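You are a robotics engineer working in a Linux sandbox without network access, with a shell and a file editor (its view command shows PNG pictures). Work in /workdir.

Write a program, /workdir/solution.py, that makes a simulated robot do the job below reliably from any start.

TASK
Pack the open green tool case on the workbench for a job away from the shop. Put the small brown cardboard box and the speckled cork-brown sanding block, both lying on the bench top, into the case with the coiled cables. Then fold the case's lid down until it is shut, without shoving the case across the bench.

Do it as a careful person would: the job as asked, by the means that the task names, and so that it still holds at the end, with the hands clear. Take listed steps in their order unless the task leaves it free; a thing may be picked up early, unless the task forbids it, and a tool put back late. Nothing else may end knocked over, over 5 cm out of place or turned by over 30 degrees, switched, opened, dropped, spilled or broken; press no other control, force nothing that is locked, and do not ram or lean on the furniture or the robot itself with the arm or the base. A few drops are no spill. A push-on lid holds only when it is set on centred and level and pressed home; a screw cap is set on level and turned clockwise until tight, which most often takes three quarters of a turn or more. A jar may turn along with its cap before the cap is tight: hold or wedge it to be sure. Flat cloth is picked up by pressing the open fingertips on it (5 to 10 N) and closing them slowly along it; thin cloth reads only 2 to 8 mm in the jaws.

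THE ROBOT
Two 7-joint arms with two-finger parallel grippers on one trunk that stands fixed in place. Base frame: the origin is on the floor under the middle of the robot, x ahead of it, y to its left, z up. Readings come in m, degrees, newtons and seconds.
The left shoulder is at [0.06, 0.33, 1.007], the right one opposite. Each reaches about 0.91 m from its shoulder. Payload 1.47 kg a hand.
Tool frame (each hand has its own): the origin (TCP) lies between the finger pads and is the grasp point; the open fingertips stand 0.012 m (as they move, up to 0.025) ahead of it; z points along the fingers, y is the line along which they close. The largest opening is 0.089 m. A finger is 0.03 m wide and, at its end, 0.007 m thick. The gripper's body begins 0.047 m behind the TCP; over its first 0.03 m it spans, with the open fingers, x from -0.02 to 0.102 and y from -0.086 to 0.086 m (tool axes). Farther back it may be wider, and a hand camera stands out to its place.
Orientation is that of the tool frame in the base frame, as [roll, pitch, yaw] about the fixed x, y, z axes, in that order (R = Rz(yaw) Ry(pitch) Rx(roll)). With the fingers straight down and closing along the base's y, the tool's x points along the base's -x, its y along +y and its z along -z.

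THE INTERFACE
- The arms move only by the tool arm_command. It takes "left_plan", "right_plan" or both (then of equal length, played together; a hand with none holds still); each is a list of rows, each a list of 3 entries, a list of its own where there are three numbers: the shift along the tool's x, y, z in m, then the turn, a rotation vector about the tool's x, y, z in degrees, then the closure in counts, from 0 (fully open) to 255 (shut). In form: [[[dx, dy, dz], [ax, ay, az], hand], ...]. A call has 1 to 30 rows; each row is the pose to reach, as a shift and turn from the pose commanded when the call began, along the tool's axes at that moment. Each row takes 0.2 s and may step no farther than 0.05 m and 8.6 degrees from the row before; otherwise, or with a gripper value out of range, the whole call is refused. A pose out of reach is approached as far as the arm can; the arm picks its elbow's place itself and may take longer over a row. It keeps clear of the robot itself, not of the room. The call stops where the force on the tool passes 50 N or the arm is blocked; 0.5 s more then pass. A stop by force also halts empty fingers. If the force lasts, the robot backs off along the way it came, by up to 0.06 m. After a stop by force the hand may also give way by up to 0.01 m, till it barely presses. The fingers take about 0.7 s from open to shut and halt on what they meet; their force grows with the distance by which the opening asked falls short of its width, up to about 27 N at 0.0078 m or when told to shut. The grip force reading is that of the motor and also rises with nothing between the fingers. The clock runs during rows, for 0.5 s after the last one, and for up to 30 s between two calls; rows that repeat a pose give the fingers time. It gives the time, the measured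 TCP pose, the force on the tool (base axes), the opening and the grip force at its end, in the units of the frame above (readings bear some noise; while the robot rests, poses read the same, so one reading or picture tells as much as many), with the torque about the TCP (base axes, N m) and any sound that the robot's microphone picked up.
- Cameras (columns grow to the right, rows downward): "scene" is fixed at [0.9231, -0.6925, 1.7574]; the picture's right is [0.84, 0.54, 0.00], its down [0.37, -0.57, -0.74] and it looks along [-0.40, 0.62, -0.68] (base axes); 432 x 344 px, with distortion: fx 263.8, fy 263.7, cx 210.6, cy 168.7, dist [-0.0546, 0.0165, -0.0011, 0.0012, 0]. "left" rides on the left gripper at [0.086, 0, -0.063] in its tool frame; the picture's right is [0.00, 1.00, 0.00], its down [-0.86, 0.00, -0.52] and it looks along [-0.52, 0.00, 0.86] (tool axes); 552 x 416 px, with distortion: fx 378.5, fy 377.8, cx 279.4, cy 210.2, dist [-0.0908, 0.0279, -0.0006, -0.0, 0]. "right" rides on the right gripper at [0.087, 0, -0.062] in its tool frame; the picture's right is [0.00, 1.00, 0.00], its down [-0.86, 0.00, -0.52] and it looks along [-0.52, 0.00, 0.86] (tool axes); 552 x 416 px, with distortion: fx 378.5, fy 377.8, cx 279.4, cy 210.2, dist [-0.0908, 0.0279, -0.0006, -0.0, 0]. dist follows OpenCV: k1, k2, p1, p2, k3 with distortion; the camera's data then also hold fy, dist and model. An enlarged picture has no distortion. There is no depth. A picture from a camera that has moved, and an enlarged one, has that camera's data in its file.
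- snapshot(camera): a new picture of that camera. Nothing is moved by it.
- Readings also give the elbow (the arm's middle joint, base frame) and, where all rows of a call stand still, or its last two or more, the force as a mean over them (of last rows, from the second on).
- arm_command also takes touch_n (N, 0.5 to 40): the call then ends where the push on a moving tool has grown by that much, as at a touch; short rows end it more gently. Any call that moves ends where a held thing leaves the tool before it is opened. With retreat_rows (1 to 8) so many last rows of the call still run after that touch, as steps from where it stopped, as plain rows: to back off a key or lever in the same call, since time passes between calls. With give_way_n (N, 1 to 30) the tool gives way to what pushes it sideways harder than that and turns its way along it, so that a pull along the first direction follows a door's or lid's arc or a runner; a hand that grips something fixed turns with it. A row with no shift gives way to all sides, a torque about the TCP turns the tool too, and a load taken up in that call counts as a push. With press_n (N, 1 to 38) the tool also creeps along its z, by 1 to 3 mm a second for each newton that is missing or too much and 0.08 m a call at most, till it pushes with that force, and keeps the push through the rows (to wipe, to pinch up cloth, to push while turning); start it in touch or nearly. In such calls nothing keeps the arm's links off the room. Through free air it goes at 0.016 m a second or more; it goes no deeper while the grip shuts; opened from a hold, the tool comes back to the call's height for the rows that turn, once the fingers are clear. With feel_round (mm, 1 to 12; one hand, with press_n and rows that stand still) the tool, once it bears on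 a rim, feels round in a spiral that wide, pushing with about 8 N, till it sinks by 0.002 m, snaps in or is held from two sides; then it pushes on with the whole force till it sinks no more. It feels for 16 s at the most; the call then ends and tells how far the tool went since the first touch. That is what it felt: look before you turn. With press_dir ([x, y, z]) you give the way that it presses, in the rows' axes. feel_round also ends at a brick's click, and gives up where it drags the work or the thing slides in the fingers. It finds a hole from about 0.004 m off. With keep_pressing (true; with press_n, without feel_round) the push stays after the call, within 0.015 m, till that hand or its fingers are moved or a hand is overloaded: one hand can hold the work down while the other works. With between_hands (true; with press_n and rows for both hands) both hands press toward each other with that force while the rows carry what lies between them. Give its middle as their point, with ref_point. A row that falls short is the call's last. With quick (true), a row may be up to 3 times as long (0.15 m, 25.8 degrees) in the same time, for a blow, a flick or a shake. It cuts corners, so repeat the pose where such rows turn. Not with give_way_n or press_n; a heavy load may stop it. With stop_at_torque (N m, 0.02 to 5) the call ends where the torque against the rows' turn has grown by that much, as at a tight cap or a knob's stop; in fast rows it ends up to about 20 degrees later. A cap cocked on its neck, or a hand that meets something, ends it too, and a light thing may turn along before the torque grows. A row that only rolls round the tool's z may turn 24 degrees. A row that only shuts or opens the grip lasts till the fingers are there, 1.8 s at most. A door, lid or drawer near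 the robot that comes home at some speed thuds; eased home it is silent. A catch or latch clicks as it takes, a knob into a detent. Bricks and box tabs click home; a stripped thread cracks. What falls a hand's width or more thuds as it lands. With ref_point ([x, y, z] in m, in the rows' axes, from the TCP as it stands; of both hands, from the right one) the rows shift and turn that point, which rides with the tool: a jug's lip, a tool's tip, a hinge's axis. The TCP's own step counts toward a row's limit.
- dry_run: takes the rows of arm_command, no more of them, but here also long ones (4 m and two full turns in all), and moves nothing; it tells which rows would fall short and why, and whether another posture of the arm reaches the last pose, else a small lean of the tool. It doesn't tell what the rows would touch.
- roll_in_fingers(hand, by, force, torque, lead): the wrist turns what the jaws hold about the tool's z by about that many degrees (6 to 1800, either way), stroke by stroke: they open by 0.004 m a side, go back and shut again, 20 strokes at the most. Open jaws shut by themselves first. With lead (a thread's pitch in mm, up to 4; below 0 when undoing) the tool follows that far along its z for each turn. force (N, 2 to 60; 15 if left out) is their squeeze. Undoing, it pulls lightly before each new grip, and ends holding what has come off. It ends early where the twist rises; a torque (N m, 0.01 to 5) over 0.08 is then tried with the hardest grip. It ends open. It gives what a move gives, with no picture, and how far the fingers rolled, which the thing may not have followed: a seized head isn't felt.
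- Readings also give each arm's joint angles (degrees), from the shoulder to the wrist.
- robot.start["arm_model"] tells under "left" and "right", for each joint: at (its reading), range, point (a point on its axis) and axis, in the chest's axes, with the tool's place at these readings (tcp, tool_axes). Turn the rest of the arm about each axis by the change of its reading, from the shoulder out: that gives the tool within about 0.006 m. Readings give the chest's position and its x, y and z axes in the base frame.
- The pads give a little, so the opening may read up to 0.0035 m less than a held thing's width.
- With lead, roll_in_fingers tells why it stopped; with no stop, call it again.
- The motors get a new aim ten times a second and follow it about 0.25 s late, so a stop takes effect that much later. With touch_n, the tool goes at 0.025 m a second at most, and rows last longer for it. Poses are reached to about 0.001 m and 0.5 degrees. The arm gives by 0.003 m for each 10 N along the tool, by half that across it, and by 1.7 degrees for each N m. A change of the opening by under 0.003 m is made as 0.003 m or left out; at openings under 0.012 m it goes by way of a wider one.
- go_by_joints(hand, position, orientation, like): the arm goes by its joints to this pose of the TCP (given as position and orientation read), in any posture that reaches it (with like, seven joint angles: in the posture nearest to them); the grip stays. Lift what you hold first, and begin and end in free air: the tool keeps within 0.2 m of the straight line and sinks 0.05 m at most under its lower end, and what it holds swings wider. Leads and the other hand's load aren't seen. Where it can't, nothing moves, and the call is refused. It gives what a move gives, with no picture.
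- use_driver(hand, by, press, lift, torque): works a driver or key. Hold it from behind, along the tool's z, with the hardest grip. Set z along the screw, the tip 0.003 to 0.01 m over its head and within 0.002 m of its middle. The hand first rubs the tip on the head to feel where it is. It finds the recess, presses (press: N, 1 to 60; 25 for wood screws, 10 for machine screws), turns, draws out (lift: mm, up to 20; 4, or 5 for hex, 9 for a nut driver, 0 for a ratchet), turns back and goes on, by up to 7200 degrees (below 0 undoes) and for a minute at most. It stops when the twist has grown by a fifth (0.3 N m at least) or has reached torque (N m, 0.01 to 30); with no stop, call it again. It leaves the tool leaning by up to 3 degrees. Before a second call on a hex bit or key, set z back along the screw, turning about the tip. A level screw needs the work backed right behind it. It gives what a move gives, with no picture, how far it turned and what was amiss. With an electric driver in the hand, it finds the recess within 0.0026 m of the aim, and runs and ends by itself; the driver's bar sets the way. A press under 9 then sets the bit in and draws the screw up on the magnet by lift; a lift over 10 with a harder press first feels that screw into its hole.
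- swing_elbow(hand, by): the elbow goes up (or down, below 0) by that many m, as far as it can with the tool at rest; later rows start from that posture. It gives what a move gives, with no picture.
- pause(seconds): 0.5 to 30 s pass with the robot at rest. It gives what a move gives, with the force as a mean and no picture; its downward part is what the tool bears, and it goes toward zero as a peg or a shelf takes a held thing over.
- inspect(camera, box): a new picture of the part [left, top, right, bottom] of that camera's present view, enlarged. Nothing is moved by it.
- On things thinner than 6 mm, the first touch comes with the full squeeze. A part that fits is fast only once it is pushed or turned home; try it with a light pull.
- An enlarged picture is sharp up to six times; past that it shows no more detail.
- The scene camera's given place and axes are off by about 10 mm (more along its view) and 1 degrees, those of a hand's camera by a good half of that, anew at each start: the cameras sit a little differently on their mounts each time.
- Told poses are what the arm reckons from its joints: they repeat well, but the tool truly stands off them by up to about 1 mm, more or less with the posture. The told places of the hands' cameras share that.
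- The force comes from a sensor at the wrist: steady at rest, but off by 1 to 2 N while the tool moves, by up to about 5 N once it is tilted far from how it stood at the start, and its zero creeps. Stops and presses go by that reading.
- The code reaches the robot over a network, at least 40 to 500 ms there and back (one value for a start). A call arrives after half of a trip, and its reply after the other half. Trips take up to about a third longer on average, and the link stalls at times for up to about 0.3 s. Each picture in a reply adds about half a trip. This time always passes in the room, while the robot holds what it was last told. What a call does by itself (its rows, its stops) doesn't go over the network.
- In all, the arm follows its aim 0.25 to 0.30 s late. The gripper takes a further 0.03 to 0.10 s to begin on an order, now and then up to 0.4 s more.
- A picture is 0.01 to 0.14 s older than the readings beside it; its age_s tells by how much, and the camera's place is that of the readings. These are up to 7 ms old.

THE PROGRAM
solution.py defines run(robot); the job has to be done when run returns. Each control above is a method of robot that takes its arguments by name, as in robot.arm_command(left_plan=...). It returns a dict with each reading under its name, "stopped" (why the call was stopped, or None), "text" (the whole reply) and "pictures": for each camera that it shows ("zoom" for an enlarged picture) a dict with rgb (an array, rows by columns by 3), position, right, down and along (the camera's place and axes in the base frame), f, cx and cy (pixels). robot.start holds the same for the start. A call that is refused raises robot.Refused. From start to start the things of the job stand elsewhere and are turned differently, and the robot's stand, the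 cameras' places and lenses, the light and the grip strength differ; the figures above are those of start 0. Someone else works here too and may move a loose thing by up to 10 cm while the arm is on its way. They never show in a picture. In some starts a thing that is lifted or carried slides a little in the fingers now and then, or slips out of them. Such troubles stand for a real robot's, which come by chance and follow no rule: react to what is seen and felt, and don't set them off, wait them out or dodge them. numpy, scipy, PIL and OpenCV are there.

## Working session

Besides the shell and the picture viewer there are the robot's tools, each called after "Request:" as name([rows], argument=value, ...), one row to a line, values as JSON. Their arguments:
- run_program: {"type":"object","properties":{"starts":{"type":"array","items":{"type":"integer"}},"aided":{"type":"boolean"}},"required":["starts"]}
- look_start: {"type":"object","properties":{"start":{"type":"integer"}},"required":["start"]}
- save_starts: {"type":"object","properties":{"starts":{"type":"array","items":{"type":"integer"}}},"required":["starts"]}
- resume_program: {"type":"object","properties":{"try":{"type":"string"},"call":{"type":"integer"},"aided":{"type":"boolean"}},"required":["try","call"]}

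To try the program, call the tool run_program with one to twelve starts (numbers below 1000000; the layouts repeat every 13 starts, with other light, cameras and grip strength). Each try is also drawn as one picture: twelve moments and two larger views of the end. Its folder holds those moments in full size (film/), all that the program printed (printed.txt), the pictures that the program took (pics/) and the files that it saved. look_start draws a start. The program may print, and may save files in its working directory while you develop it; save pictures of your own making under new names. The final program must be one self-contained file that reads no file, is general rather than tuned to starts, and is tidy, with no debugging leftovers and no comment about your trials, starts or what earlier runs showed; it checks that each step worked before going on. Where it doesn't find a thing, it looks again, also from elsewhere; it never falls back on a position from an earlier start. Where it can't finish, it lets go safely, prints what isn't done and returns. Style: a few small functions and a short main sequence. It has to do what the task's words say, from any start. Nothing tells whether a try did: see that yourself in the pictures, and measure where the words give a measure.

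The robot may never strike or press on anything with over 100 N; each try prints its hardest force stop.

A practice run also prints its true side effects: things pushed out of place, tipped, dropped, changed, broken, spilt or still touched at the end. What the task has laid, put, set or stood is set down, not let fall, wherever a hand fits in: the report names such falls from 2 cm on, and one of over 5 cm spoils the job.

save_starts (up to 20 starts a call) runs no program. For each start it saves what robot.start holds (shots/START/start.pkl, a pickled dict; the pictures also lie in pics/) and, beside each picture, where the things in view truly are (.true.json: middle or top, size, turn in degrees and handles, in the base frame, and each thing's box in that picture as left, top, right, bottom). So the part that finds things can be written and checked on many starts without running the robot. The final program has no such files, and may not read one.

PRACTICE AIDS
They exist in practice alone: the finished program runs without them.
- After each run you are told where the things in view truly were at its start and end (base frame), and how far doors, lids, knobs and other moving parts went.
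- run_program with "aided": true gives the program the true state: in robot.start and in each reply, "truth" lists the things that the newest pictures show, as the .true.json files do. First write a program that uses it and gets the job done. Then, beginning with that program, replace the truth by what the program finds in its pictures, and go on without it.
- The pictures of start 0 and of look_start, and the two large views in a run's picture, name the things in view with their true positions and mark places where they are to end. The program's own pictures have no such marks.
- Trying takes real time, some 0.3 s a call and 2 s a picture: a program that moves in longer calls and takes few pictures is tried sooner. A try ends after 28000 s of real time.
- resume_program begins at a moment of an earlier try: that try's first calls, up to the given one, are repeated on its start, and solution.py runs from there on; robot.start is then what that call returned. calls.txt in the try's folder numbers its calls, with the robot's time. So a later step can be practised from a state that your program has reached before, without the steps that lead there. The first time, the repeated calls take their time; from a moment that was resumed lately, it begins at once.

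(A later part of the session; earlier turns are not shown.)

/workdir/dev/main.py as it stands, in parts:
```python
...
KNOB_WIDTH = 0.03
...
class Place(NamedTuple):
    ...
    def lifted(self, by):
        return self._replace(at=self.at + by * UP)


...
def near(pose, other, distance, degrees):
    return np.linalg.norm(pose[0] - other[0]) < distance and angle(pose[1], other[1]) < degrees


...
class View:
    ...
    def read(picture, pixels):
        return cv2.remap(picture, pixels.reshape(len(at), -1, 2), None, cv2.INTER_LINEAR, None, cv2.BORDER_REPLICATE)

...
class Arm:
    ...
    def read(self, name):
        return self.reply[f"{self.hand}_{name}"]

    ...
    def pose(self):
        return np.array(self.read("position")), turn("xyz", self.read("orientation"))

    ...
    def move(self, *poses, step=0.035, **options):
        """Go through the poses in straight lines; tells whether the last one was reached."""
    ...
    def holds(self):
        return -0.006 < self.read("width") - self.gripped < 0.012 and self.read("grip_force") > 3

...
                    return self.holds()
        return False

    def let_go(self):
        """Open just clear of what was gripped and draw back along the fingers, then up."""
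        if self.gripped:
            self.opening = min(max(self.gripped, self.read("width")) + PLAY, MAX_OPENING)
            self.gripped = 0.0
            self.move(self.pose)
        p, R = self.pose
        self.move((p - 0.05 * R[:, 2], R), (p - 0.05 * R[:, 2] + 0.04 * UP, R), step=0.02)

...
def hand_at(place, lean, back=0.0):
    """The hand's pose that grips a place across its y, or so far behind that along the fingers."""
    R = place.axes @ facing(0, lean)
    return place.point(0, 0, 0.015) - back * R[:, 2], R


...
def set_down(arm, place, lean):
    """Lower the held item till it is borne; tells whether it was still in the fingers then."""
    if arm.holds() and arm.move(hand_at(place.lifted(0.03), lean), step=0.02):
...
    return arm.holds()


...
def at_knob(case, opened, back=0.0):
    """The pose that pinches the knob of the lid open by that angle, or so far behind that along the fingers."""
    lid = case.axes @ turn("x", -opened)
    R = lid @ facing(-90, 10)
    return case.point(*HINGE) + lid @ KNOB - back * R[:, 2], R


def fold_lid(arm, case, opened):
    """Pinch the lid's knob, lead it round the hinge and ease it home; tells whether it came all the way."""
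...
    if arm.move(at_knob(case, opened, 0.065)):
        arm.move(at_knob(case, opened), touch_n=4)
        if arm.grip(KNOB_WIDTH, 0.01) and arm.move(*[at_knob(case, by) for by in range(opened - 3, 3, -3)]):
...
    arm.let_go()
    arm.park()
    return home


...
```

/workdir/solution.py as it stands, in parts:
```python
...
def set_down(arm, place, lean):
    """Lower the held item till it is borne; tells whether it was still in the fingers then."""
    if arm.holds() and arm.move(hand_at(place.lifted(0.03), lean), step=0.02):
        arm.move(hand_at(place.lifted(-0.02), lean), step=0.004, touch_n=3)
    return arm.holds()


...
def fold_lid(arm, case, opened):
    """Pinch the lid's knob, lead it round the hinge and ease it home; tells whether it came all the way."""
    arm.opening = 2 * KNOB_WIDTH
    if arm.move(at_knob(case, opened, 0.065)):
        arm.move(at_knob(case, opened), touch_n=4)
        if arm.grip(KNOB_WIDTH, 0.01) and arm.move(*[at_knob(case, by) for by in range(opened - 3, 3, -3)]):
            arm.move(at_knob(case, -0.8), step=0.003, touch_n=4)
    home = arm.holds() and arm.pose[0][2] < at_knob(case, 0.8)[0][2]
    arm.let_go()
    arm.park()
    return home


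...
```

Request:
resume_program(try="022_start40", call=88, aided=true)

```text
start 40: the program ran to its end; ended at 177 s after 0 calls; force stops 0; side effects: sander case lid is still touched; picture: runs/025_start40/film.png
truly, at the start (base frame, m): cardboard box middle [0.509, -0.327, 0.882], turned 97.0 degrees; small tool case top [0.59, 0.035, 0.868], turned 0.0 degrees; sanding block middle [0.622, -0.442, 0.875], turned -121.0 degrees; small tool case lid middle [0.59, 0.266, 1.071], turned to 105.0 degrees (shut 0.0, open 105.0)
truly, at the end (base frame, m): cardboard box middle [0.535, 0.094, 0.905], turned 45.0 degrees; small tool case top [0.59, 0.035, 0.868], turned 0.0 degrees; sanding block middle [0.589, -0.026, 0.898], turned 179.0 degrees; small tool case lid middle [0.59, 0.026, 0.949], turned to 2.4 degrees (shut 0.0, open 105.0); small tool case left latch middle [0.497, -0.145, 0.905], slid to 0.023 (shut 0.0, open 0.023); tied cable middle [0.534, -0.021, 0.875], turned 13.0 degrees; small tool case middle [0.59, 0.018, 0.887], turned 0.0 degrees; small tool case right latch middle [0.68, -0.146, 0.905], slid to 0.023 (shut 0.0, open 0.023); tied cable middle [0.645, -0.022, 0.875], turned 156.0 degrees; tied cable middle [0.536, 0.099, 0.875], turned 25.0 degrees; rechargeable battery middle [0.739, -0.227, 0.884], turned -90.0 degrees; rechargeable battery middle [0.74, -0.255, 0.884], turned -90.0 degrees; tied cable middle [0.644, 0.099, 0.875], turned 32.0 degrees; rechargeable battery middle [0.738, -0.283, 0.884], turned -90.0 degrees; rechargeable battery middle [0.739, -0.313, 0.884], turned -90.0 degrees; oscilloscope probe middle [0.828, -0.141, 0.866], turned -90.0 degrees
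truly, parts that move: small tool case lid turns from 0 (shut) to 105 (open) degrees: 105 at the start, 2.3 to 105 on the way, 2.4 at the end; small tool case left latch slides from 0 (shut) to 23 (open) mm: 23 at the start, 23 to 23 on the way, 23 at the end; small tool case right latch slides from 0 (shut) to 23 (open) mm: 23 at the start, 23 to 23 on the way, 23 at the end; battery tester test key slides from 0 (shut) to 3 (open) mm: -0 at the start, -0 to -0 on the way, -0 at the end; battery charger drain key slides from 0 (shut) to 3 (open) mm: -0 at the start, -0 to -0 on the way, -0 at the end; wood screw slides from 0 (shut) to 15 (open) mm: 0 at the start, 0 to 0 on the way, 0 at the end; bench drawer marked drivers slides from 0 (shut) to 464 (open) mm: 0 at the start, 0 to 0 on the way, 0 at the end; hot air gun trigger slides from 0 (shut) to 9 (open) mm: -0 at the start, -0 to -0 on the way, -0 at the end
177.1 stopped in row 9 (left hand): the force on the tool changed by as much as was asked; the commanded pose now lies on the row's line, as far along as the tool got [0.4614, -0.1408, 0.9742] [2.1, 1.9, -4.2] 0.03 27.2
t: 177.1
left_position: [0.4614, -0.1408, 0.9742]
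left_orientation: [180.0, -12.9, -90.3]
left_contact_force: [2.1, 1.9, -4.2]
left_moment: [-0.37, -0.4, 0.25]
left_width: 0.03
left_grip_force: 27.2
left_joint angles: [27.4, 23.1, 23.5, 90.6, -0.6, 58.4, -41.5]
left_elbow: [0.1921, 0.2381, 1.2582]
right_position: [0.4801, -0.4205, 1.221]
right_orientation: [179.9, -25.5, 0.2]
right_contact_force: [-0.1, 0.4, -0.1]
right_moment: [-0.04, -0.05, -0.04]
right_width: 0.0889
right_grip_force: 0.0
righ
```

```bash
cd /workdir && cp dev/final_v1.py solution.py && cmp dev/main.py dev/final_v1.py && python - <<'EOF'
s=open('dev/main.py').read()
def rep(a,b):
    global s
    assert s.count(a)==1,a
    s=s.replace(a,b)
rep('''    def let_go(self):
''','''    def ease(self, pose, slack, **options):
        """Creep with what is held toward a pose, going on after a stray touch; tells whether it came that near."""
        for _ in range(4):
            if self.holds():
                self.move(pose, **options)
                if near(self.pose, pose, slack, 5):
                    return self.holds()
        return False

    def let_go(self):
''')
rep('''        arm.move(hand_at(place.lifted(-0.02), lean), step=0.004, touch_n=3)
''','''        arm.ease(hand_at(place.lifted(-0.02), lean), 0.03, step=0.004, touch_n=3)
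''')
rep('''    arm.opening = 2 * KNOB_WIDTH
''','''    arm.opening, home = 2 * KNOB_WIDTH, False
''')
rep('''            arm.move(at_knob(case, -0.8), step=0.003, touch_n=4)
    home = arm.holds() and arm.pose[0][2] < at_knob(case, 0.8)[0][2]
''','''            home = arm.ease(at_knob(case, -0.8), 0.01, step=0.003, touch_n=4)
''')
open('dev/main.py','w').write(s)
EOF
diff dev/final_v1.py dev/main.py
python - <<'EOF'
import glob,re
for f in sorted(glob.glob('/workdir/runs/0[12][0-9]_*/log.txt')):
    if int(f.split('/')[-2][:3])<19: continue
    L=open(f).read().splitlines()
    for i,(a,l) in enumerate(zip(L,L[1:])):
        if re.search(r'carry.*True',l) and float(re.search(r'dz (-?[\d.]+)',a)[1])>0.0285:
            g=[x for x in L[:i] if 'choose_grip' in x][-1]
            print(f.split('/')[-2],re.sub(r'\[-?\d+(, -?\d+){6}\] elb \[[^]]*\]','',a)[:190],'\n      ',g.strip()[:170])
EOF
```

```text
388a389,397
>     def ease(self, pose, slack, **options):
>         """Creep with what is held toward a pose, going on after a stray touch; tells whether it came that near."""
>         for _ in range(4):
>             if self.holds():
>                 self.move(pose, **options)
>                 if near(self.pose, pose, slack, 5):
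>                     return self.holds()
>         return False
> 
575c584
<         arm.move(hand_at(place.lifted(-0.02), lean), step=0.004, touch_n=3)
---
>         arm.ease(hand_at(place.lifted(-0.02), lean), 0.03, step=0.004, touch_n=3)
629c638
<     arm.opening = 2 * KNOB_WIDTH
---
>     arm.opening, home = 2 * KNOB_WIDTH, False
633,634c642
<             arm.move(at_knob(case, -0.8), step=0.003, touch_n=4)
<     home = arm.holds() and arm.pose[0][2] < at_knob(case, 0.8)[0][2]
---
>             home = arm.ease(at_knob(case, -0.8), 0.01, step=0.003, touch_n=4)
019_start11 245.2 right [0.638, 0.075, 0.892] dz 0.0288 err 0.0288 ang 0.1 False stopped in row 7 (right hand): the force on the tool changed by as muc  [0.1, -0.3, 0.9] 0.0624 27.4  
       choose_grip ['sanding block'] [0.649, 0.045, 0.895] h79 z[-0.23, -0.07, 0.97] [108, 60, 28] s0.94 lean 20 -> [0.638, 0.075, 0.897]
019_start8 169.7 right [0.639, -0.025, 0.892] dz 0.0302 err 0.0302 ang 0.3 False stopped in row 7 (right hand): the force on the tool changed by as muc  [0.2, 0.2, 0.4] 0.0619 28.3  
       choose_grip ['sanding block'] [0.642, -0.082, 0.919] h91 z[0.0, 0.32, 0.95] [108, 60, 28] s0.96 lean 20 -> [0.639, -0.025, 0.897]
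020_start26 80.1 right [0.586, 0.145, 0.9] dz 0.0424 err 0.0424 ang 0.2 False stopped in row 4 (right hand): the force on the tool changed by as muc  [0.2, -0.3, 0.4] 0.0592 12.2  
       choose_grip ['cardboard box'] [0.691, -0.449, 0.883] h8 z[-0.0, -0.0, 1.0] [70, 60, 45] s0.71 lean 20 -> [0.586, 0.145, 0.906]
020_start30 76.0 right [0.585, 0.143, 0.9] dz 0.0367 err 0.0367 ang 0.4 False stopped in row 5 (right hand): the force on the tool changed by as muc  [-0.3, 0.2, 0.2] 0.0592 13.5  
       choose_grip ['cardboard box'] [0.574, -0.185, 0.883] h28 z[-0.0, -0.0, 1.0] [70, 60, 45] s0.63 lean 20 -> [0.585, 0.143, 0.906]
020_start30 170.1 right [0.639, 0.023, 0.892] dz 0.0291 err 0.0291 ang 0.1 False stopped in row 7 (right hand): the force on the tool changed by as muc  [-0.1, 0.1, 0.4] 0.0619 28.3  
       choose_grip ['sanding block'] [0.644, -0.475, 0.874] h18 z[-0.0, 0.0, 1.0] [108, 60, 28] s0.73 lean 20 -> [0.639, 0.023, 0.897]
020_start31 112.9 right [0.59, 0.023, 0.892] dz 0.0320 err 0.0320 ang 0.2 False stopped in row 7 (right hand): the force on the tool changed by as muc  [-0.7, 0.4, 0.3] 0.0621 27.8  
       choose_grip ['sanding block'] [0.657, -0.208, 0.874] h59 z[0.0, -0.0, 1.0] [108, 60, 28] s0.78 lean 20 -> [0.59, 0.023, 0.897]
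020_start34 113.8 right [0.639, -0.025, 0.892] dz 0.0288 err 0.0288 ang 0.1 False stopped in row 8 (right hand): the force on the tool changed by as muc  [0.4, 0.0, 0.1] 0.062 23.2  
       choose_grip ['sanding block'] [0.747, -0.434, 0.877] h29 z[-0.0, 0.0, 1.0] [108, 60, 28] s0.76 lean 10 -> [0.639, -0.025, 0.897]
020_start36 81.6 right [0.534, 0.145, 0.9] dz 0.0307 err 0.0307 ang 0.4 False stopped in row 7 (right hand): the force on the tool changed by as muc  [-0.2, -0.1, 0.5] 0.0592 10.0  
       choose_grip ['cardboard box'] [0.608, -0.405, 0.883] h0 z[-0.0, 0.0, 1.0] [70, 60, 45] s0.70 lean 20 -> [0.534, 0.145, 0.906]
```

```bash
cd /workdir && sed -i 's/lean), 0.03, step=0.004, touch_n=3)/lean), 0.027, step=0.004, touch_n=3)/' dev/main.py && awk 'length>120' dev/main.py; cat dev/main.py dev/debug_tail.py dev/drop_tail.py > solution.py && python -c "import solution" && sed -n '/^def set_down/,/^def carry/p;/^def fold_lid/,/^def lid_covers/p' dev/main.py
```

```text
def set_down(arm, place, lean):
    """Lower the held item till it is borne; tells whether it was still in the fingers then."""
    if arm.holds() and arm.move(hand_at(place.lifted(0.03), lean), step=0.02):
        arm.ease(hand_at(place.lifted(-0.02), lean), 0.027, step=0.004, touch_n=3)
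    return arm.holds()


def carry(arm, case, held, lean, target):
def fold_lid(arm, case, opened):
    """Pinch the lid's knob, lead it round the hinge and ease it home; tells whether it came all the way."""
    arm.opening, home = 2 * KNOB_WIDTH, False
    if arm.move(at_knob(case, opened, 0.065)):
        arm.move(at_knob(case, opened), touch_n=4)
        if arm.grip(KNOB_WIDTH, 0.01) and arm.move(*[at_knob(case, by) for by in range(opened - 3, 3, -3)]):
            home = arm.ease(at_knob(case, -0.8), 0.01, step=0.003, touch_n=4)
    arm.let_go()
    arm.park()
    return home


def lid_covers(arm, case):
```

Request:
run_program(starts=[5,26,30,40,49], aided=true)

```text
start 5: the program ran to its end; ended at 265 s after 144 calls; force stops 0; side effects: none; picture: runs/026_start5/film.png
truly, at the start (base frame, m): cardboard box middle [0.614, -0.393, 0.882], turned 127.0 degrees; small tool case top [0.59, 0.085, 0.868], turned 0.0 degrees; sanding block middle [0.66, -0.208, 0.875], turned 59.0 degrees; small tool case lid middle [0.59, 0.316, 1.071], turned to 105.0 degrees (shut 0.0, open 105.0)
truly, at the end (base frame, m): cardboard box middle [0.534, 0.146, 0.905], turned -136.0 degrees; small tool case top [0.589, 0.084, 0.868], turned -1.0 degrees; sanding block middle [0.584, 0.025, 0.898], turned -2.0 degrees; small tool case lid middle [0.589, 0.074, 0.942], turned to -0.0 degrees (shut 0.0, open 105.0)
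truly, parts that move: small tool case lid turns from 0 (shut) to 105 (open) degrees: 105 at the start, 0 to 105 on the way, -0 at the end; small tool case left latch slides from 0 (shut) to 23 (open) mm: 23 at the start, 23 to 23 on the way, 23 at the end; small tool case right latch slides from 0 (shut) to 23 (open) mm: 23 at the start, 23 to 23 on the way, 23 at the end; battery tester test key slides from 0 (shut) to 3 (open) mm: -0 at the start, -0 to -0 on the way, -0 at the end; battery charger drain key slides from 0 (shut) to 3 (open) mm: -0 at the start, -0 to -0 on the way, -0 at the end; bench drawer marked drivers slides from 0 (shut) to 464 (open) mm: 0 at the start, 0 to 0 on the way, 0 at the end; hot air gun trigger slides from 0 (shut) to 9 (open) mm: -0 at the start, -0 to -0 on the way, -0 at the end
Both things are in the case and its lid is shut.

start 26: the program ran to its end; ended at 358 s after 185 calls; force stops 0; side effects: none; picture: runs/026_start26/film.png
truly, at the start (base frame, m): cardboard box middle [0.691, -0.45, 0.882], turned -171.0 degrees; small tool case top [0.64, 0.085, 0.868], turned 0.0 degrees; sanding block middle [0.581, -0.283, 0.875], turned -175.0 degrees; small tool case lid middle [0.64, 0.316, 1.071], turned to 105.0 degrees (shut 0.0, open 105.0)
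truly, at the end (base frame, m): cardboard box middle [0.585, 0.146, 0.905], turned 135.0 degrees; small tool case top [0.641, 0.086, 0.868], turned 0.0 degrees; sanding block middle [0.642, 0.025, 0.898], turned 179.0 degrees; small tool case lid middle [0.641, 0.076, 0.942], turned to -0.0 degrees (shut 0.0, open 105.0)
truly, parts that move: small tool case lid turns from 0 (shut) to 105 (open) degrees: 105 at the start, 0 to 105 on the way, -0 at the end; small tool case left latch slides from 0 (shut) to 23 (open) mm: 23 at the start, 23 to 23 on the way, 23 at the end; small tool case right latch slides from 0 (shut) to 23 (open) mm: 23 at the start, 23 to 23 on the way, 23 at the end; battery tester test key slides from 0 (shut) to 3 (open) mm: -0 at the start, -0 to -0 on the way, -0 at the end; battery charger drain key slides from 0 (shut) to 3 (open) mm: -0 at the start, -0 to -0 on the way, -0 at the end; cordless driver trigger slides from 0 (shut) to 8 (open) mm: -0 at the start, -0 to -0 on the way, -0 at the end; bench drawer marked drivers slides from 0 (shut) to 464 (open) mm: 0 at the start, 0 to 0 on the way, 0 at the end; hot air gun trigger slides from 0 (shut) to 9 (open) mm: -0 at the start, -0 to -0 on the way, -0 at the end
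Both things are in the case and its lid is shut.

start 30: the program ran to its end; ended at 305 s after 160 calls; force stops 0; side effects: none; picture: runs/026_start30/film.png
truly, at the start (base frame, m): cardboard box middle [0.574, -0.186, 0.882], turned 29.0 degrees; small tool case top [0.64, 0.085, 0.868], turned 0.0 degrees; sanding block middle [0.63, -0.474, 0.875], turned 33.0 degrees; small tool case lid middle [0.64, 0.316, 1.071], turned to 105.0 degrees (shut 0.0, open 105.0)
truly, at the end (base frame, m): cardboard box middle [0.583, 0.144, 0.905], turned -46.0 degrees; small tool case top [0.639, 0.084, 0.868], turned 0.0 degrees; sanding block middle [0.637, 0.023, 0.898], turned -2.0 degrees; small tool case lid middle [0.639, 0.074, 0.942], turned to -0.0 degrees (shut 0.0, open 105.0)
truly, parts that move: small tool case lid turns from 0 (shut) to 105 (open) degrees: 105 at the start, -0 to 105 on the way, -0 at the end; small tool case left latch slides from 0 (shut) to 23 (open) mm: 23 at the start, 23 to 23 on the way, 23 at the end; small tool case right latch slides from 0 (shut) to 23 (open) mm: 23 at the start, 23 to 23 on the way, 23 at the end; battery tester test key slides from 0 (shut) to 3 (open) mm: -0 at the start, -0 to -0 on the way, -0 at the end; battery charger drain key slides from 0 (shut) to 3 (open) mm: -0 at the start, -0 to -0 on the way, -0 at the end; bench drawer marked drivers slides from 0 (shut) to 464 (open) mm: 0 at the start, 0 to 0 on the way, 0 at the end; hot air gun trigger slides from 0 (shut) to 9 (open) mm: -0 at the start, -0 to -0 on the way, -0 at the end
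Both things are in the case and its lid is shut.

start 40: the program ran to its end; ended at 305 s after 149 calls; force stops 0; side effects: none; picture: runs/026_start40/film.png
truly, at the start (base frame, m): cardboard box middle [0.509, -0.327, 0.882], turned 97.0 degrees; small tool case top [0.59, 0.035, 0.868], turned 0.0 degrees; sanding block middle [0.622, -0.442, 0.875], turned -121.0 degrees; small tool case lid middle [0.59, 0.266, 1.071], turned to 105.0 degrees (shut 0.0, open 105.0)
truly, at the end (base frame, m): cardboard box middle [0.534, 0.093, 0.905], turned -45.0 degrees; small tool case top [0.59, 0.034, 0.868], turned 0.0 degrees; sanding block middle [0.592, -0.026, 0.898], turned 180.0 degrees; small tool case lid middle [0.59, 0.024, 0.942], turned to -0.0 degrees (shut 0.0, open 105.0); small tool case left latch middle [0.498, -0.146, 0.905], slid to 0.023 (shut 0.0, open 0.023); rechargeable battery middle [0.739, -0.313, 0.884], turned -90.0 degrees; rechargeable battery middle [0.738, -0.283, 0.884], turned -90.0 degrees
truly, parts that move: small tool case lid turns from 0 (shut) to 105 (open) degrees: 105 at the start, -0 to 105 on the way, -0 at the end; small tool case left latch slides from 0 (shut) to 23 (open) mm: 23 at the start, 23 to 23 on the way, 23 at the end; small tool case right latch slides from 0 (shut) to 23 (open) mm: 23 at the start, 23 to 23 on the way, 23 at the end; battery tester test key slides from 0 (shut) to 3 (open) mm: -0 at the start, -0 to -0 on the way, -0 at the end; battery charger drain key slides from 0 (shut) to 3 (open) mm: -0 at the start, -0 to -0 on the way, -0 at the end; bench drawer marked drivers slides from 0 (shut) to 464 (open) mm: 0 at the start, 0 to 0 on the way, 0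 at the end; hot air gun trigger slides from 0 (shut) to 9 (open) mm: -0 at the start, -0 to -0 on the way, -0 at the end
Both things are in the case and its lid is shut.

start 49: the program ran to its end; ended at 245 s after 127 calls; force stops 0; side effects: none; picture: runs/026_start49/film.png
truly, at the start (base frame, m): cardboard box middle [0.607, -0.406, 0.882], turned -178.0 degrees; small tool case top [0.59, 0.085, 0.868], turned 0.0 degrees; sanding block middle [0.551, -0.213, 0.875], turned -60.0 degrees; small tool case lid middle [0.59, 0.316, 1.071], turned to 105.0 degrees (shut 0.0, open 105.0)
truly, at the end (base frame, m): cardboard box middle [0.529, 0.144, 0.905], turned -136.0 degrees; small tool case top [0.588, 0.084, 0.868], turned 0.0 degrees; sanding block middle [0.58, 0.024, 0.898], turned 179.0 degrees; small tool case lid middle [0.588, 0.074, 0.942], turned to -0.0 degrees (shut 0.0, open 105.0)
truly, parts that move: small tool case lid turns from 0 (shut) to 105 (open) degrees: 105 at the start, -0 to 105 on the way, -0 at the end; small tool case left latch slides from 0 (shut) to 23 (open) mm: 23 at the start, 23 to 23 on the way, 23 at the end; small tool case right latch slides from 0 (shut) to 23 (open) mm: 23 at the start, 23 to 23 on the way, 23 at the end; battery tester test key slides from 0 (shut) to 3 (open) mm: -0 at the start, -0 to -0 on the way, -0 at the end; battery charger drain key slides from 0 (shut) to 3 (open) mm: -0 at the start, -0 to -0 on the way, -0 at the end; bench drawer marked drivers slides from 0 (shut) to 464 (open) mm: 0 at the start, 0 to 0 on the way, 0 at the end; hot air gun trigger slides from 0 (shut) to 9 (open) mm: -0 at the start, -0 to -0 on the way, -0 at the end
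Both things are in the case and its lid is shut.
```

```bash
cd /workdir && python - <<'EOF'
import glob,re
for f in sorted(glob.glob('/workdir/runs/026_*/log.txt')):
    L=open(f).read().splitlines(); out=[]
    for i,l in enumerate(L):
        if re.search(r'carry.*True',l):
            j=i-1; d=[]
            while 'changed by as' in L[j]: d.insert(0,re.search(r'dz (-?[\d.]+)',L[j])[1]); j-=1
            out.append(d)
    lid=[re.search(r'dz (-?[\d.]+)',l)[1] for l in L if ' left ' in l and 'changed by as' in l]
    print(f.split('/')[-2],'set-downs',out,'lid',lid,[l.strip() for l in L if 'fold_lid' in l],'drops',sum('DROP' in l for l in L))
EOF
cp dev/main.py solution.py && python -c "import solution" && md5sum solution.py dev/main.py
```

```text
026_start26 set-downs [['0.0199'], ['0.0208'], ['0.0203'], ['0.0353', '0.0352', '0.0352', '0.0351']] lid ['0.0068'] ['fold_lid [] True'] drops 2
026_start30 set-downs [['0.0208'], ['0.0197'], ['0.0362', '0.0359', '0.0359', '0.0356']] lid ['0.0045'] ['fold_lid [] True'] drops 2
026_start40 set-downs [['0.0274', '0.0262'], ['0.0207'], ['0.0252']] lid ['0.0059'] ['fold_lid [] True'] drops 2
026_start49 set-downs [['0.0264'], ['0.0221']] lid ['0.0065'] ['fold_lid [] True'] drops 2
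026_start5 set-downs [['0.0504', '0.0504', '0.0504', '0.0505'], ['0.0248']] lid ['0.0054'] ['fold_lid [] True'] drops 2
608daf3def368e87a3f2f4625bb874da  solution.py
608daf3def368e87a3f2f4625bb874da  dev/main.py
```

Request:
run_program(starts=[50,51,52,53,54,55,56,57,58,59,60,61])

```text
start 50: the program ran to its end; ended at 212 s after 108 calls; force stops 0; side effects: none; picture: runs/027_start50/film.png
truly, at the start (base frame, m): cardboard box middle [0.594, -0.144, 0.882], turned 117.0 degrees; small tool case top [0.64, 0.135, 0.868], turned 0.0 degrees; sanding block middle [0.656, -0.399, 0.875], turned 18.0 degrees; small tool case lid middle [0.64, 0.366, 1.071], turned to 105.0 degrees (shut 0.0, open 105.0)
truly, at the end (base frame, m): cardboard box middle [0.586, 0.194, 0.905], turned 44.0 degrees; small tool case top [0.64, 0.134, 0.868], turned -1.0 degrees; sanding block middle [0.639, 0.073, 0.898], turned -1.0 degrees; small tool case lid middle [0.64, 0.124, 0.942], turned to -0.0 degrees (shut 0.0, open 105.0)
truly, parts that move: small tool case lid turns from 0 (shut) to 105 (open) degrees: 105 at the start, 0 to 105 on the way, -0 at the end; small tool case left latch slides from 0 (shut) to 23 (open) mm: 23 at the start, 23 to 23 on the way, 23 at the end; small tool case right latch slides from 0 (shut) to 23 (open) mm: 23 at the start, 23 to 23 on the way, 23 at the end; battery tester test key slides from 0 (shut) to 3 (open) mm: -0 at the start, -0 to -0 on the way, -0 at the end; battery charger drain key slides from 0 (shut) to 3 (open) mm: -0 at the start, -0 to -0 on the way, -0 at the end; cordless driver trigger slides from 0 (shut) to 8 (open) mm: -0 at the start, -0 to -0 on the way, -0 at the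 end; bench drawer marked drivers slides from 0 (shut) to 464 (open) mm: 0 at the start, 0 to 0 on the way, 0 at the end; hot air gun trigger slides from 0 (shut) to 9 (open) mm: -0 at the start, -0 to -0 on the way, -0 at the end
Both things are in the case and its lid is shut.

start 51: the program ran to its end; ended at 182 s after 94 calls; force stops 0; side effects: none; picture: runs/027_start51/film.png
truly, at the start (base frame, m): cardboard box middle [0.681, -0.231, 0.882], turned -173.0 degrees; small tool case top [0.64, 0.085, 0.868], turned 0.0 degrees; sanding block middle [0.577, -0.388, 0.875], turned -59.0 degrees; small tool case lid middle [0.64, 0.316, 1.071], turned to 105.0 degrees (shut 0.0, open 105.0)
truly, at the end (base frame, m): cardboard box middle [0.582, 0.141, 0.905], turned -135.0 degrees; small tool case top [0.638, 0.082, 0.868], turned 0.0 degrees; sanding block middle [0.637, 0.02, 0.898], turned 180.0 degrees; small tool case lid middle [0.638, 0.072, 0.942], turned to -0.0 degrees (shut 0.0, open 105.0)
truly, parts that move: small tool case lid turns from 0 (shut) to 105 (open) degrees: 105 at the start, -0 to 105 on the way, -0 at the end; small tool case left latch slides from 0 (shut) to 23 (open) mm: 23 at the start, 23 to 23 on the way, 23 at the end; small tool case right latch slides from 0 (shut) to 23 (open) mm: 23 at the start, 23 to 23 on the way, 23 at the end; battery tester test key slides from 0 (shut) to 3 (open) mm: -0 at the start, -0 to -0 on the way, -0 at the end; battery charger drain key slides from 0 (shut) to 3 (open) mm: -0 at the start, -0 to -0 on the way, -0 at the end; cordless driver trigger slides from 0 (shut) to 8 (open) mm: -0 at the start, -0 to -0 on the way, -0 at the end; bench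 drawer marked drivers slides from 0 (shut) to 464 (open) mm: 0 at the start, 0 to 0 on the way, 0 at the end; hot air gun trigger slides from 0 (shut) to 9 (open) mm: -0 at the start, -0 to -0 on the way, -0 at the end
Both things are in the case and its lid is shut.

start 52: the program ran to its end; ended at 221 s after 94 calls; force stops 0; side effects: none; picture: runs/027_start52/film.png
truly, at the start (base frame, m): cardboard box middle [0.691, -0.45, 0.882], turned -171.0 degrees; small tool case top [0.64, 0.085, 0.868], turned 0.0 degrees; sanding block middle [0.581, -0.283, 0.875], turned -175.0 degrees; small tool case lid middle [0.64, 0.316, 1.071], turned to 105.0 degrees (shut 0.0, open 105.0)
truly, at the end (base frame, m): small tool case top [0.639, 0.085, 0.868], turned 0.0 degrees; sanding block middle [0.638, 0.025, 0.898], turned -180.0 degrees; small tool case lid middle [0.639, 0.075, 0.942], turned to -0.0 degrees (shut 0.0, open 105.0)
truly, parts that move: small tool case lid turns from 0 (shut) to 105 (open) degrees: 105 at the start, -0 to 105 on the way, -0 at the end; small tool case left latch slides from 0 (shut) to 23 (open) mm: 23 at the start, 23 to 23 on the way, 23 at the end; small tool case right latch slides from 0 (shut) to 23 (open) mm: 23 at the start, 23 to 23 on the way, 23 at the end; battery tester test key slides from 0 (shut) to 3 (open) mm: -0 at the start, -0 to -0 on the way, -0 at the end; battery charger drain key slides from 0 (shut) to 3 (open) mm: -0 at the start, -0 to -0 on the way, -0 at the end; cordless driver trigger slides from 0 (shut) to 8 (open) mm: -0 at the start, -0 to -0 on the way, -0 at the end; bench drawer marked drivers slides from 0 (shut) to 464 (open) mm: 0 at the start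, 0 to 0 on the way, 0 at the end; hot air gun trigger slides from 0 (shut) to 9 (open) mm: -0 at the start, -0 to -0 on the way, -0 at the end
Both things are in the case and its lid is shut.

start 53: the program ran to its end; ended at 251 s after 108 calls; force stops 0; side effects: none; picture: runs/027_start53/film.png
truly, at the start (base frame, m): cardboard box middle [0.509, -0.327, 0.882], turned 97.0 degrees; small tool case top [0.59, 0.035, 0.868], turned 0.0 degrees; sanding block middle [0.622, -0.442, 0.875], turned -121.0 degrees; small tool case lid middle [0.59, 0.266, 1.071], turned to 105.0 degrees (shut 0.0, open 105.0)
truly, at the end (base frame, m): cardboard box middle [0.535, 0.093, 0.905], turned 45.0 degrees; small tool case top [0.59, 0.035, 0.868], turned 0.0 degrees; sanding block middle [0.589, -0.025, 0.898], turned 179.0 degrees; small tool case lid middle [0.59, 0.025, 0.942], turned to -0.0 degrees (shut 0.0, open 105.0); small tool case left latch middle [0.497, -0.145, 0.905], slid to 0.023 (shut 0.0, open 0.023); rechargeable battery middle [0.739, -0.313, 0.884], turned -90.0 degrees; rechargeable battery middle [0.738, -0.283, 0.884], turned -90.0 degrees
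truly, parts that move: small tool case lid turns from 0 (shut) to 105 (open) degrees: 105 at the start, -0 to 105 on the way, -0 at the end; small tool case left latch slides from 0 (shut) to 23 (open) mm: 23 at the start, 23 to 23 on the way, 23 at the end; small tool case right latch slides from 0 (shut) to 23 (open) mm: 23 at the start, 23 to 23 on the way, 23 at the end; battery tester test key slides from 0 (shut) to 3 (open) mm: -0 at the start, -0 to -0 on the way, -0 at the end; battery charger drain key slides from 0 (shut) to 3 (open) mm: -0 at the start, -0 to -0 on the way, -0 at the end; cordless driver trigger slides from 0 (shut) to 8 (open) mm: -0 at the start, -0 to -0 on the way, -0 at the end; bench drawer marked drivers slides from 0 (shut) to 464 (open) mm: 0 at the start, 0 to 0 on the way, 0 at the end; hot air gun trigger slides from 0 (shut) to 9 (open) mm: -0 at the start, -0 to -0 on the way, -0 at the end
Both things are in the case and its lid is shut.

start 54: the program ran to its end; ended at 265 s after 116 calls; force stops 0; side effects: none; picture: runs/027_start54/film.png
truly, at the start (base frame, m): cardboard box middle [0.592, -0.301, 0.882], turned 80.0 degrees; small tool case top [0.69, 0.085, 0.868], turned 0.0 degrees; sanding block middle [0.721, -0.21, 0.875], turned 27.0 degrees; small tool case lid middle [0.69, 0.316, 1.071], turned to 105.0 degrees (shut 0.0, open 105.0)
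truly, at the end (base frame, m): cardboard box middle [0.634, 0.144, 0.905], turned 135.0 degrees; small tool case top [0.69, 0.083, 0.868], turned 0.0 degrees; sanding block middle [0.689, 0.024, 0.898], turned 0.0 degrees; small tool case lid middle [0.69, 0.073, 0.942], turned to -0.0 degrees (shut 0.0, open 105.0)
truly, parts that move: small tool case lid turns from 0 (shut) to 105 (open) degrees: 105 at the start, -0 to 105 on the way, -0 at the end; small tool case left latch slides from 0 (shut) to 23 (open) mm: 23 at the start, 23 to 23 on the way, 23 at the end; small tool case right latch slides from 0 (shut) to 23 (open) mm: 23 at the start, 23 to 23 on the way, 23 at the end; battery tester test key slides from 0 (shut) to 3 (open) mm: -0 at the start, -0 to -0 on the way, -0 at the end; battery charger drain key slides from 0 (shut) to 3 (open) mm: -0 at the start, -0 to -0 on the way, -0 at the end; bench drawer marked drivers slides from 0 (shut) to 464 (open) mm: 0 at the start, 0 to 0 on the way, 0 at the end; hot air gun trigger slides from 0 (shut) to 9 (open) mm: -0 at the start, -0 to -0 on the way, -0 at the end
Both things are in the case and its lid is shut.

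start 55: the program ran to its end; ended at 218 s after 108 calls; force stops 0; side effects: none; picture: runs/027_start55/film.png
truly, at the start (base frame, m): cardboard box middle [0.601, -0.196, 0.882], turned -170.0 degrees; small tool case top [0.64, 0.085, 0.868], turned 0.0 degrees; sanding block middle [0.659, -0.341, 0.875], turned 91.0 degrees; small tool case lid middle [0.64, 0.316, 1.071], turned to 105.0 degrees (shut 0.0, open 105.0)
truly, at the end (base frame, m): cardboard box middle [0.58, 0.14, 0.905], turned -134.0 degrees; small tool case top [0.637, 0.082, 0.868], turned 1.0 degrees; sanding block middle [0.635, 0.02, 0.898], turned 2.0 degrees; small tool case lid middle [0.637, 0.072, 0.942], turned to -0.0 degrees (shut 0.0, open 105.0)
truly, parts that move: small tool case lid turns from 0 (shut) to 105 (open) degrees: 105 at the start, -0 to 105 on the way, -0 at the end; small tool case left latch slides from 0 (shut) to 23 (open) mm: 23 at the start, 22.9 to 23 on the way, 23 at the end; small tool case right latch slides from 0 (shut) to 23 (open) mm: 23 at the start, 23 to 23 on the way, 23 at the end; battery tester test key slides from 0 (shut) to 3 (open) mm: -0 at the start, -0 to -0 on the way, -0 at the end; battery charger drain key slides from 0 (shut) to 3 (open) mm: -0 at the start, -0 to -0 on the way, -0 at the end; bench drawer marked drivers slides from 0 (shut) to 464 (open) mm: 0 at the start, 0 to 0 on the way, 0 at the end; hot air gun trigger slides from 0 (shut) to 9 (open) mm: -0 at the start, -0 to -0 on the way, -0 at the end
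Both things are in the case and its lid is shut.

start 56: the program ran to its end; ended at 212 s after 108 calls; force stops 0; side effects: none; picture: runs/027_start56/film.png
truly, at the start (base frame, m): cardboard box middle [0.574, -0.186, 0.882], turned 29.0 degrees; small tool case top [0.64, 0.085, 0.868], turned 0.0 degrees; sanding block middle [0.63, -0.474, 0.875], turned 33.0 degrees; small tool case lid middle [0.64, 0.316, 1.071], turned to 105.0 degrees (shut 0.0, open 105.0)
truly, at the end (base frame, m): cardboard box middle [0.584, 0.142, 0.905], turned 45.0 degrees; small tool case top [0.638, 0.082, 0.868], turned 0.0 degrees; sanding block middle [0.637, 0.022, 0.898], turned -1.0 degrees; small tool case lid middle [0.638, 0.072, 0.942], turned to -0.0 degrees (shut 0.0, open 105.0)
truly, parts that move: small tool case lid turns from 0 (shut) to 105 (open) degrees: 105 at the start, -0 to 105 on the way, -0 at the end; small tool case left latch slides from 0 (shut) to 23 (open) mm: 23 at the start, 23 to 23 on the way, 23 at the end; small tool case right latch slides from 0 (shut) to 23 (open) mm: 23 at the start, 23 to 23 on the way, 23 at the end; battery tester test key slides from 0 (shut) to 3 (open) mm: -0 at the start, -0 to -0 on the way, -0 at the end; battery charger drain key slides from 0 (shut) to 3 (open) mm: -0 at the start, -0 to -0 on the way, -0 at the end; cordless driver trigger slides from 0 (shut) to 8 (open) mm: -0 at the start, -0 to -0 on the way, -0 at the end; bench drawer marked drivers slides from 0 (shut) to 464 (open) mm: 0 at the start, 0 to 0 on the way, 0 at the end; hot air gun trigger slides from 0 (shut) to 9 (open) mm: -0 at the start, -0 to -0 on the way, -0 at the end
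Both things are in the case and its lid is shut.

start 57: the program ran to its end; ended at 199 s after 107 calls; force stops 0; side effects: none; picture: runs/027_start57/film.png
truly, at the start (base frame, m): cardboard box middle [0.614, -0.393, 0.882], turned 127.0 degrees; small tool case top [0.59, 0.085, 0.868], turned 0.0 degrees; sanding block middle [0.66, -0.208, 0.875], turned 59.0 degrees; small tool case lid middle [0.59, 0.316, 1.071], turned to 105.0 degrees (shut 0.0, open 105.0)
truly, at the end (base frame, m): cardboard box middle [0.535, 0.144, 0.905], turned 134.0 degrees; small tool case top [0.59, 0.085, 0.868], turned 0.0 degrees; sanding block middle [0.59, 0.025, 0.898], turned -1.0 degrees; small tool case lid middle [0.59, 0.075, 0.942], turned to -0.0 degrees (shut 0.0, open 105.0)
truly, parts that move: small tool case lid turns from 0 (shut) to 105 (open) degrees: 105 at the start, -0 to 105 on the way, -0 at the end; small tool case left latch slides from 0 (shut) to 23 (open) mm: 23 at the start, 23 to 23 on the way, 23 at the end; small tool case right latch slides from 0 (shut) to 23 (open) mm: 23 at the start, 23 to 23 on the way, 23 at the end; battery tester test key slides from 0 (shut) to 3 (open) mm: -0 at the start, -0 to -0 on the way, -0 at the end; battery charger drain key slides from 0 (shut) to 3 (open) mm: -0 at the start, -0 to -0 on the way, -0 at the end; cordless driver trigger slides from 0 (shut) to 8 (open) mm: -0 at the start, -0 to -0 on the way, -0 at the end; bench drawer marked drivers slides from 0 (shut) to 464 (open) mm: 0 at the start, 0 to 0 on the way, 0 at the end; hot air gun trigger slides from 0 (shut) to 9 (open) mm: -0 at the start, -0 to -0 on the way, -0 at the end
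Both things are in the case and its lid is shut.

start 58: the program ran to its end; ended at 186 s after 94 calls; force stops 0; side effects: none; picture: runs/027_start58/film.png
truly, at the start (base frame, m): cardboard box middle [0.585, -0.33, 0.882], turned 122.0 degrees; small tool case top [0.64, 0.085, 0.868], turned 0.0 degrees; sanding block middle [0.684, -0.372, 0.875], turned -84.0 degrees; small tool case lid middle [0.64, 0.316, 1.071], turned to 105.0 degrees (shut 0.0, open 105.0)
truly, at the end (base frame, m): cardboard box middle [0.586, 0.144, 0.905], turned 134.0 degrees; small tool case top [0.64, 0.084, 0.868], turned 0.0 degrees; sanding block middle [0.639, 0.024, 0.898], turned -180.0 degrees; small tool case lid middle [0.639, 0.074, 0.942], turned to -0.0 degrees (shut 0.0, open 105.0)
truly, parts that move: small tool case lid turns from 0 (shut) to 105 (open) degrees: 105 at the start, -0 to 105 on the way, -0 at the end; small tool case left latch slides from 0 (shut) to 23 (open) mm: 23 at the start, 23 to 23 on the way, 23 at the end; small tool case right latch slides from 0 (shut) to 23 (open) mm: 23 at the start, 23 to 23 on the way, 23 at the end; battery tester test key slides from 0 (shut) to 3 (open) mm: -0 at the start, -0 to -0 on the way, -0 at the end; battery charger drain key slides from 0 (shut) to 3 (open) mm: -0 at the start, -0 to -0 on the way, -0 at the end; bench drawer marked drivers slides from 0 (shut) to 464 (open) mm: 0 at the start, 0 to 0 on the way, 0 at the end; hot air gun trigger slides from 0 (shut) to 9 (open) mm: -0 at the start, -0 to -0 on the way, -0 at the end
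Both things are in the case and its lid is shut.

start 59: the program ran to its end; ended at 201 s after 95 calls; force stops 0; side effects: none; picture: runs/027_start59/film.png
truly, at the start (base frame, m): cardboard box middle [0.685, -0.436, 0.882], turned -29.0 degrees; small tool case top [0.64, 0.035, 0.868], turned 0.0 degrees; sanding block middle [0.533, -0.43, 0.875], turned 103.0 degrees; small tool case lid middle [0.64, 0.266, 1.071], turned to 105.0 degrees (shut 0.0, open 105.0)
truly, at the end (base frame, m): cardboard box middle [0.586, 0.094, 0.905], turned 45.0 degrees; small tool case top [0.639, 0.034, 0.868], turned 0.0 degrees; sanding block middle [0.64, -0.028, 0.898], turned 0.0 degrees; small tool case lid middle [0.639, 0.024, 0.942], turned to -0.0 degrees (shut 0.0, open 105.0); small tool case left latch middle [0.548, -0.146, 0.905], slid to 0.023 (shut 0.0, open 0.023)
truly, parts that move: small tool case lid turns from 0 (shut) to 105 (open) degrees: 105 at the start, -0 to 105 on the way, -0 at the end; small tool case left latch slides from 0 (shut) to 23 (open) mm: 23 at the start, 23 to 23 on the way, 23 at the end; small tool case right latch slides from 0 (shut) to 23 (open) mm: 23 at the start, 23 to 23 on the way, 23 at the end; battery tester test key slides from 0 (shut) to 3 (open) mm: -0 at the start, -0 to -0 on the way, -0 at the end; battery charger drain key slides from 0 (shut) to 3 (open) mm: -0 at the start, -0 to -0 on the way, -0 at the end; bench drawer marked drivers slides from 0 (shut) to 464 (open) mm: 0 at the start, 0 to 0 on the way, 0 at the end; hot air gun trigger slides from 0 (shut) to 9 (open) mm: -0 at the start, -0 to -0 on the way, -0 at the end
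Both things are in the case and its lid is shut.

start 60: the program ran to its end; ended at 207 s after 110 calls; force stops 0; side effects: none; picture: runs/027_start60/film.png
truly, at the start (base frame, m): cardboard box middle [0.683, -0.293, 0.882], turned 90.0 degrees; small tool case top [0.64, 0.035, 0.868], turned 0.0 degrees; sanding block middle [0.747, -0.433, 0.875], turned -149.0 degrees; small tool case lid middle [0.64, 0.266, 1.071], turned to 105.0 degrees (shut 0.0, open 105.0)
truly, at the end (base frame, m): cardboard box middle [0.58, 0.092, 0.905], turned 45.0 degrees; small tool case top [0.636, 0.032, 0.868], turned 0.0 degrees; sanding block middle [0.637, -0.029, 0.898], turned -180.0 degrees; small tool case lid middle [0.636, 0.022, 0.942], turned to -0.0 degrees (shut 0.0, open 105.0); small tool case left latch middle [0.545, -0.149, 0.905], slid to 0.023 (shut 0.0, open 0.023)
truly, parts that move: small tool case lid turns from 0 (shut) to 105 (open) degrees: 105 at the start, -0 to 105 on the way, -0 at the end; small tool case left latch slides from 0 (shut) to 23 (open) mm: 23 at the start, 23 to 23 on the way, 23 at the end; small tool case right latch slides from 0 (shut) to 23 (open) mm: 23 at the start, 23 to 23 on the way, 23 at the end; battery tester test key slides from 0 (shut) to 3 (open) mm: -0 at the start, -0 to -0 on the way, -0 at the end; battery charger drain key slides from 0 (shut) to 3 (open) mm: -0 at the start, -0 to -0 on the way, -0 at the end; cordless driver trigger slides from 0 (shut) to 8 (open) mm: -0 at the start, -0 to -0 on the way, -0 at the end; bench drawer marked drivers slides from 0 (shut) to 464 (open) mm: 0 at the start, 0 to 0 on the way, 0 at the end; hot air gun trigger slides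 from 0 (shut) to 9 (open) mm: -0 at the start, -0 to -0 on the way, -0 at the end
Both things are in the case and its lid is shut.

start 61: the program ran to its end; ended at 178 s after 93 calls; force stops 0; side effects: none; picture: runs/027_start61/film.png
truly, at the start (base frame, m): cardboard box middle [0.672, -0.335, 0.882], turned 137.0 degrees; small tool case top [0.59, 0.135, 0.868], turned 0.0 degrees; sanding block middle [0.487, -0.169, 0.875], turned -89.0 degrees; small tool case lid middle [0.59, 0.366, 1.071], turned to 105.0 degrees (shut 0.0, open 105.0)
truly, at the end (base frame, m): cardboard box middle [0.534, 0.192, 0.905], turned 136.0 degrees; small tool case top [0.59, 0.135, 0.868], turned 0.0 degrees; sanding block middle [0.592, 0.075, 0.898], turned -179.0 degrees; small tool case lid middle [0.591, 0.125, 0.942], turned to -0.0 degrees (shut 0.0, open 105.0); orange-banded battery pack middle [0.732, -0.55, 0.885], turned -90.0 degrees
truly, parts that move: small tool case lid turns from 0 (shut) to 105 (open) degrees: 105 at the start, -0 to 105 on the way, -0 at the end; small tool case left latch slides from 0 (shut) to 23 (open) mm: 23 at the start, 23 to 23 on the way, 23 at the end; small tool case right latch slides from 0 (shut) to 23 (open) mm: 23 at the start, 23 to 23 on the way, 23 at the end; battery tester test key slides from 0 (shut) to 3 (open) mm: -0 at the start, -0 to -0 on the way, -0 at the end; battery charger drain key slides from 0 (shut) to 3 (open) mm: -0 at the start, -0 to -0 on the way, -0 at the end; cordless driver trigger slides from 0 (shut) to 8 (open) mm: -0 at the start, -0 to -0 on the way, -0 at the end; bench drawer marked drivers slides from 0 (shut) to 464 (open) mm: 0 at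 the start, 0 to 0 on the way, 0 at the end; hot air gun trigger slides from 0 (shut) to 9 (open) mm: -0 at the start, -0 to -0 on the way, -0 at the end
Both things are in the case and its lid is shut.
```

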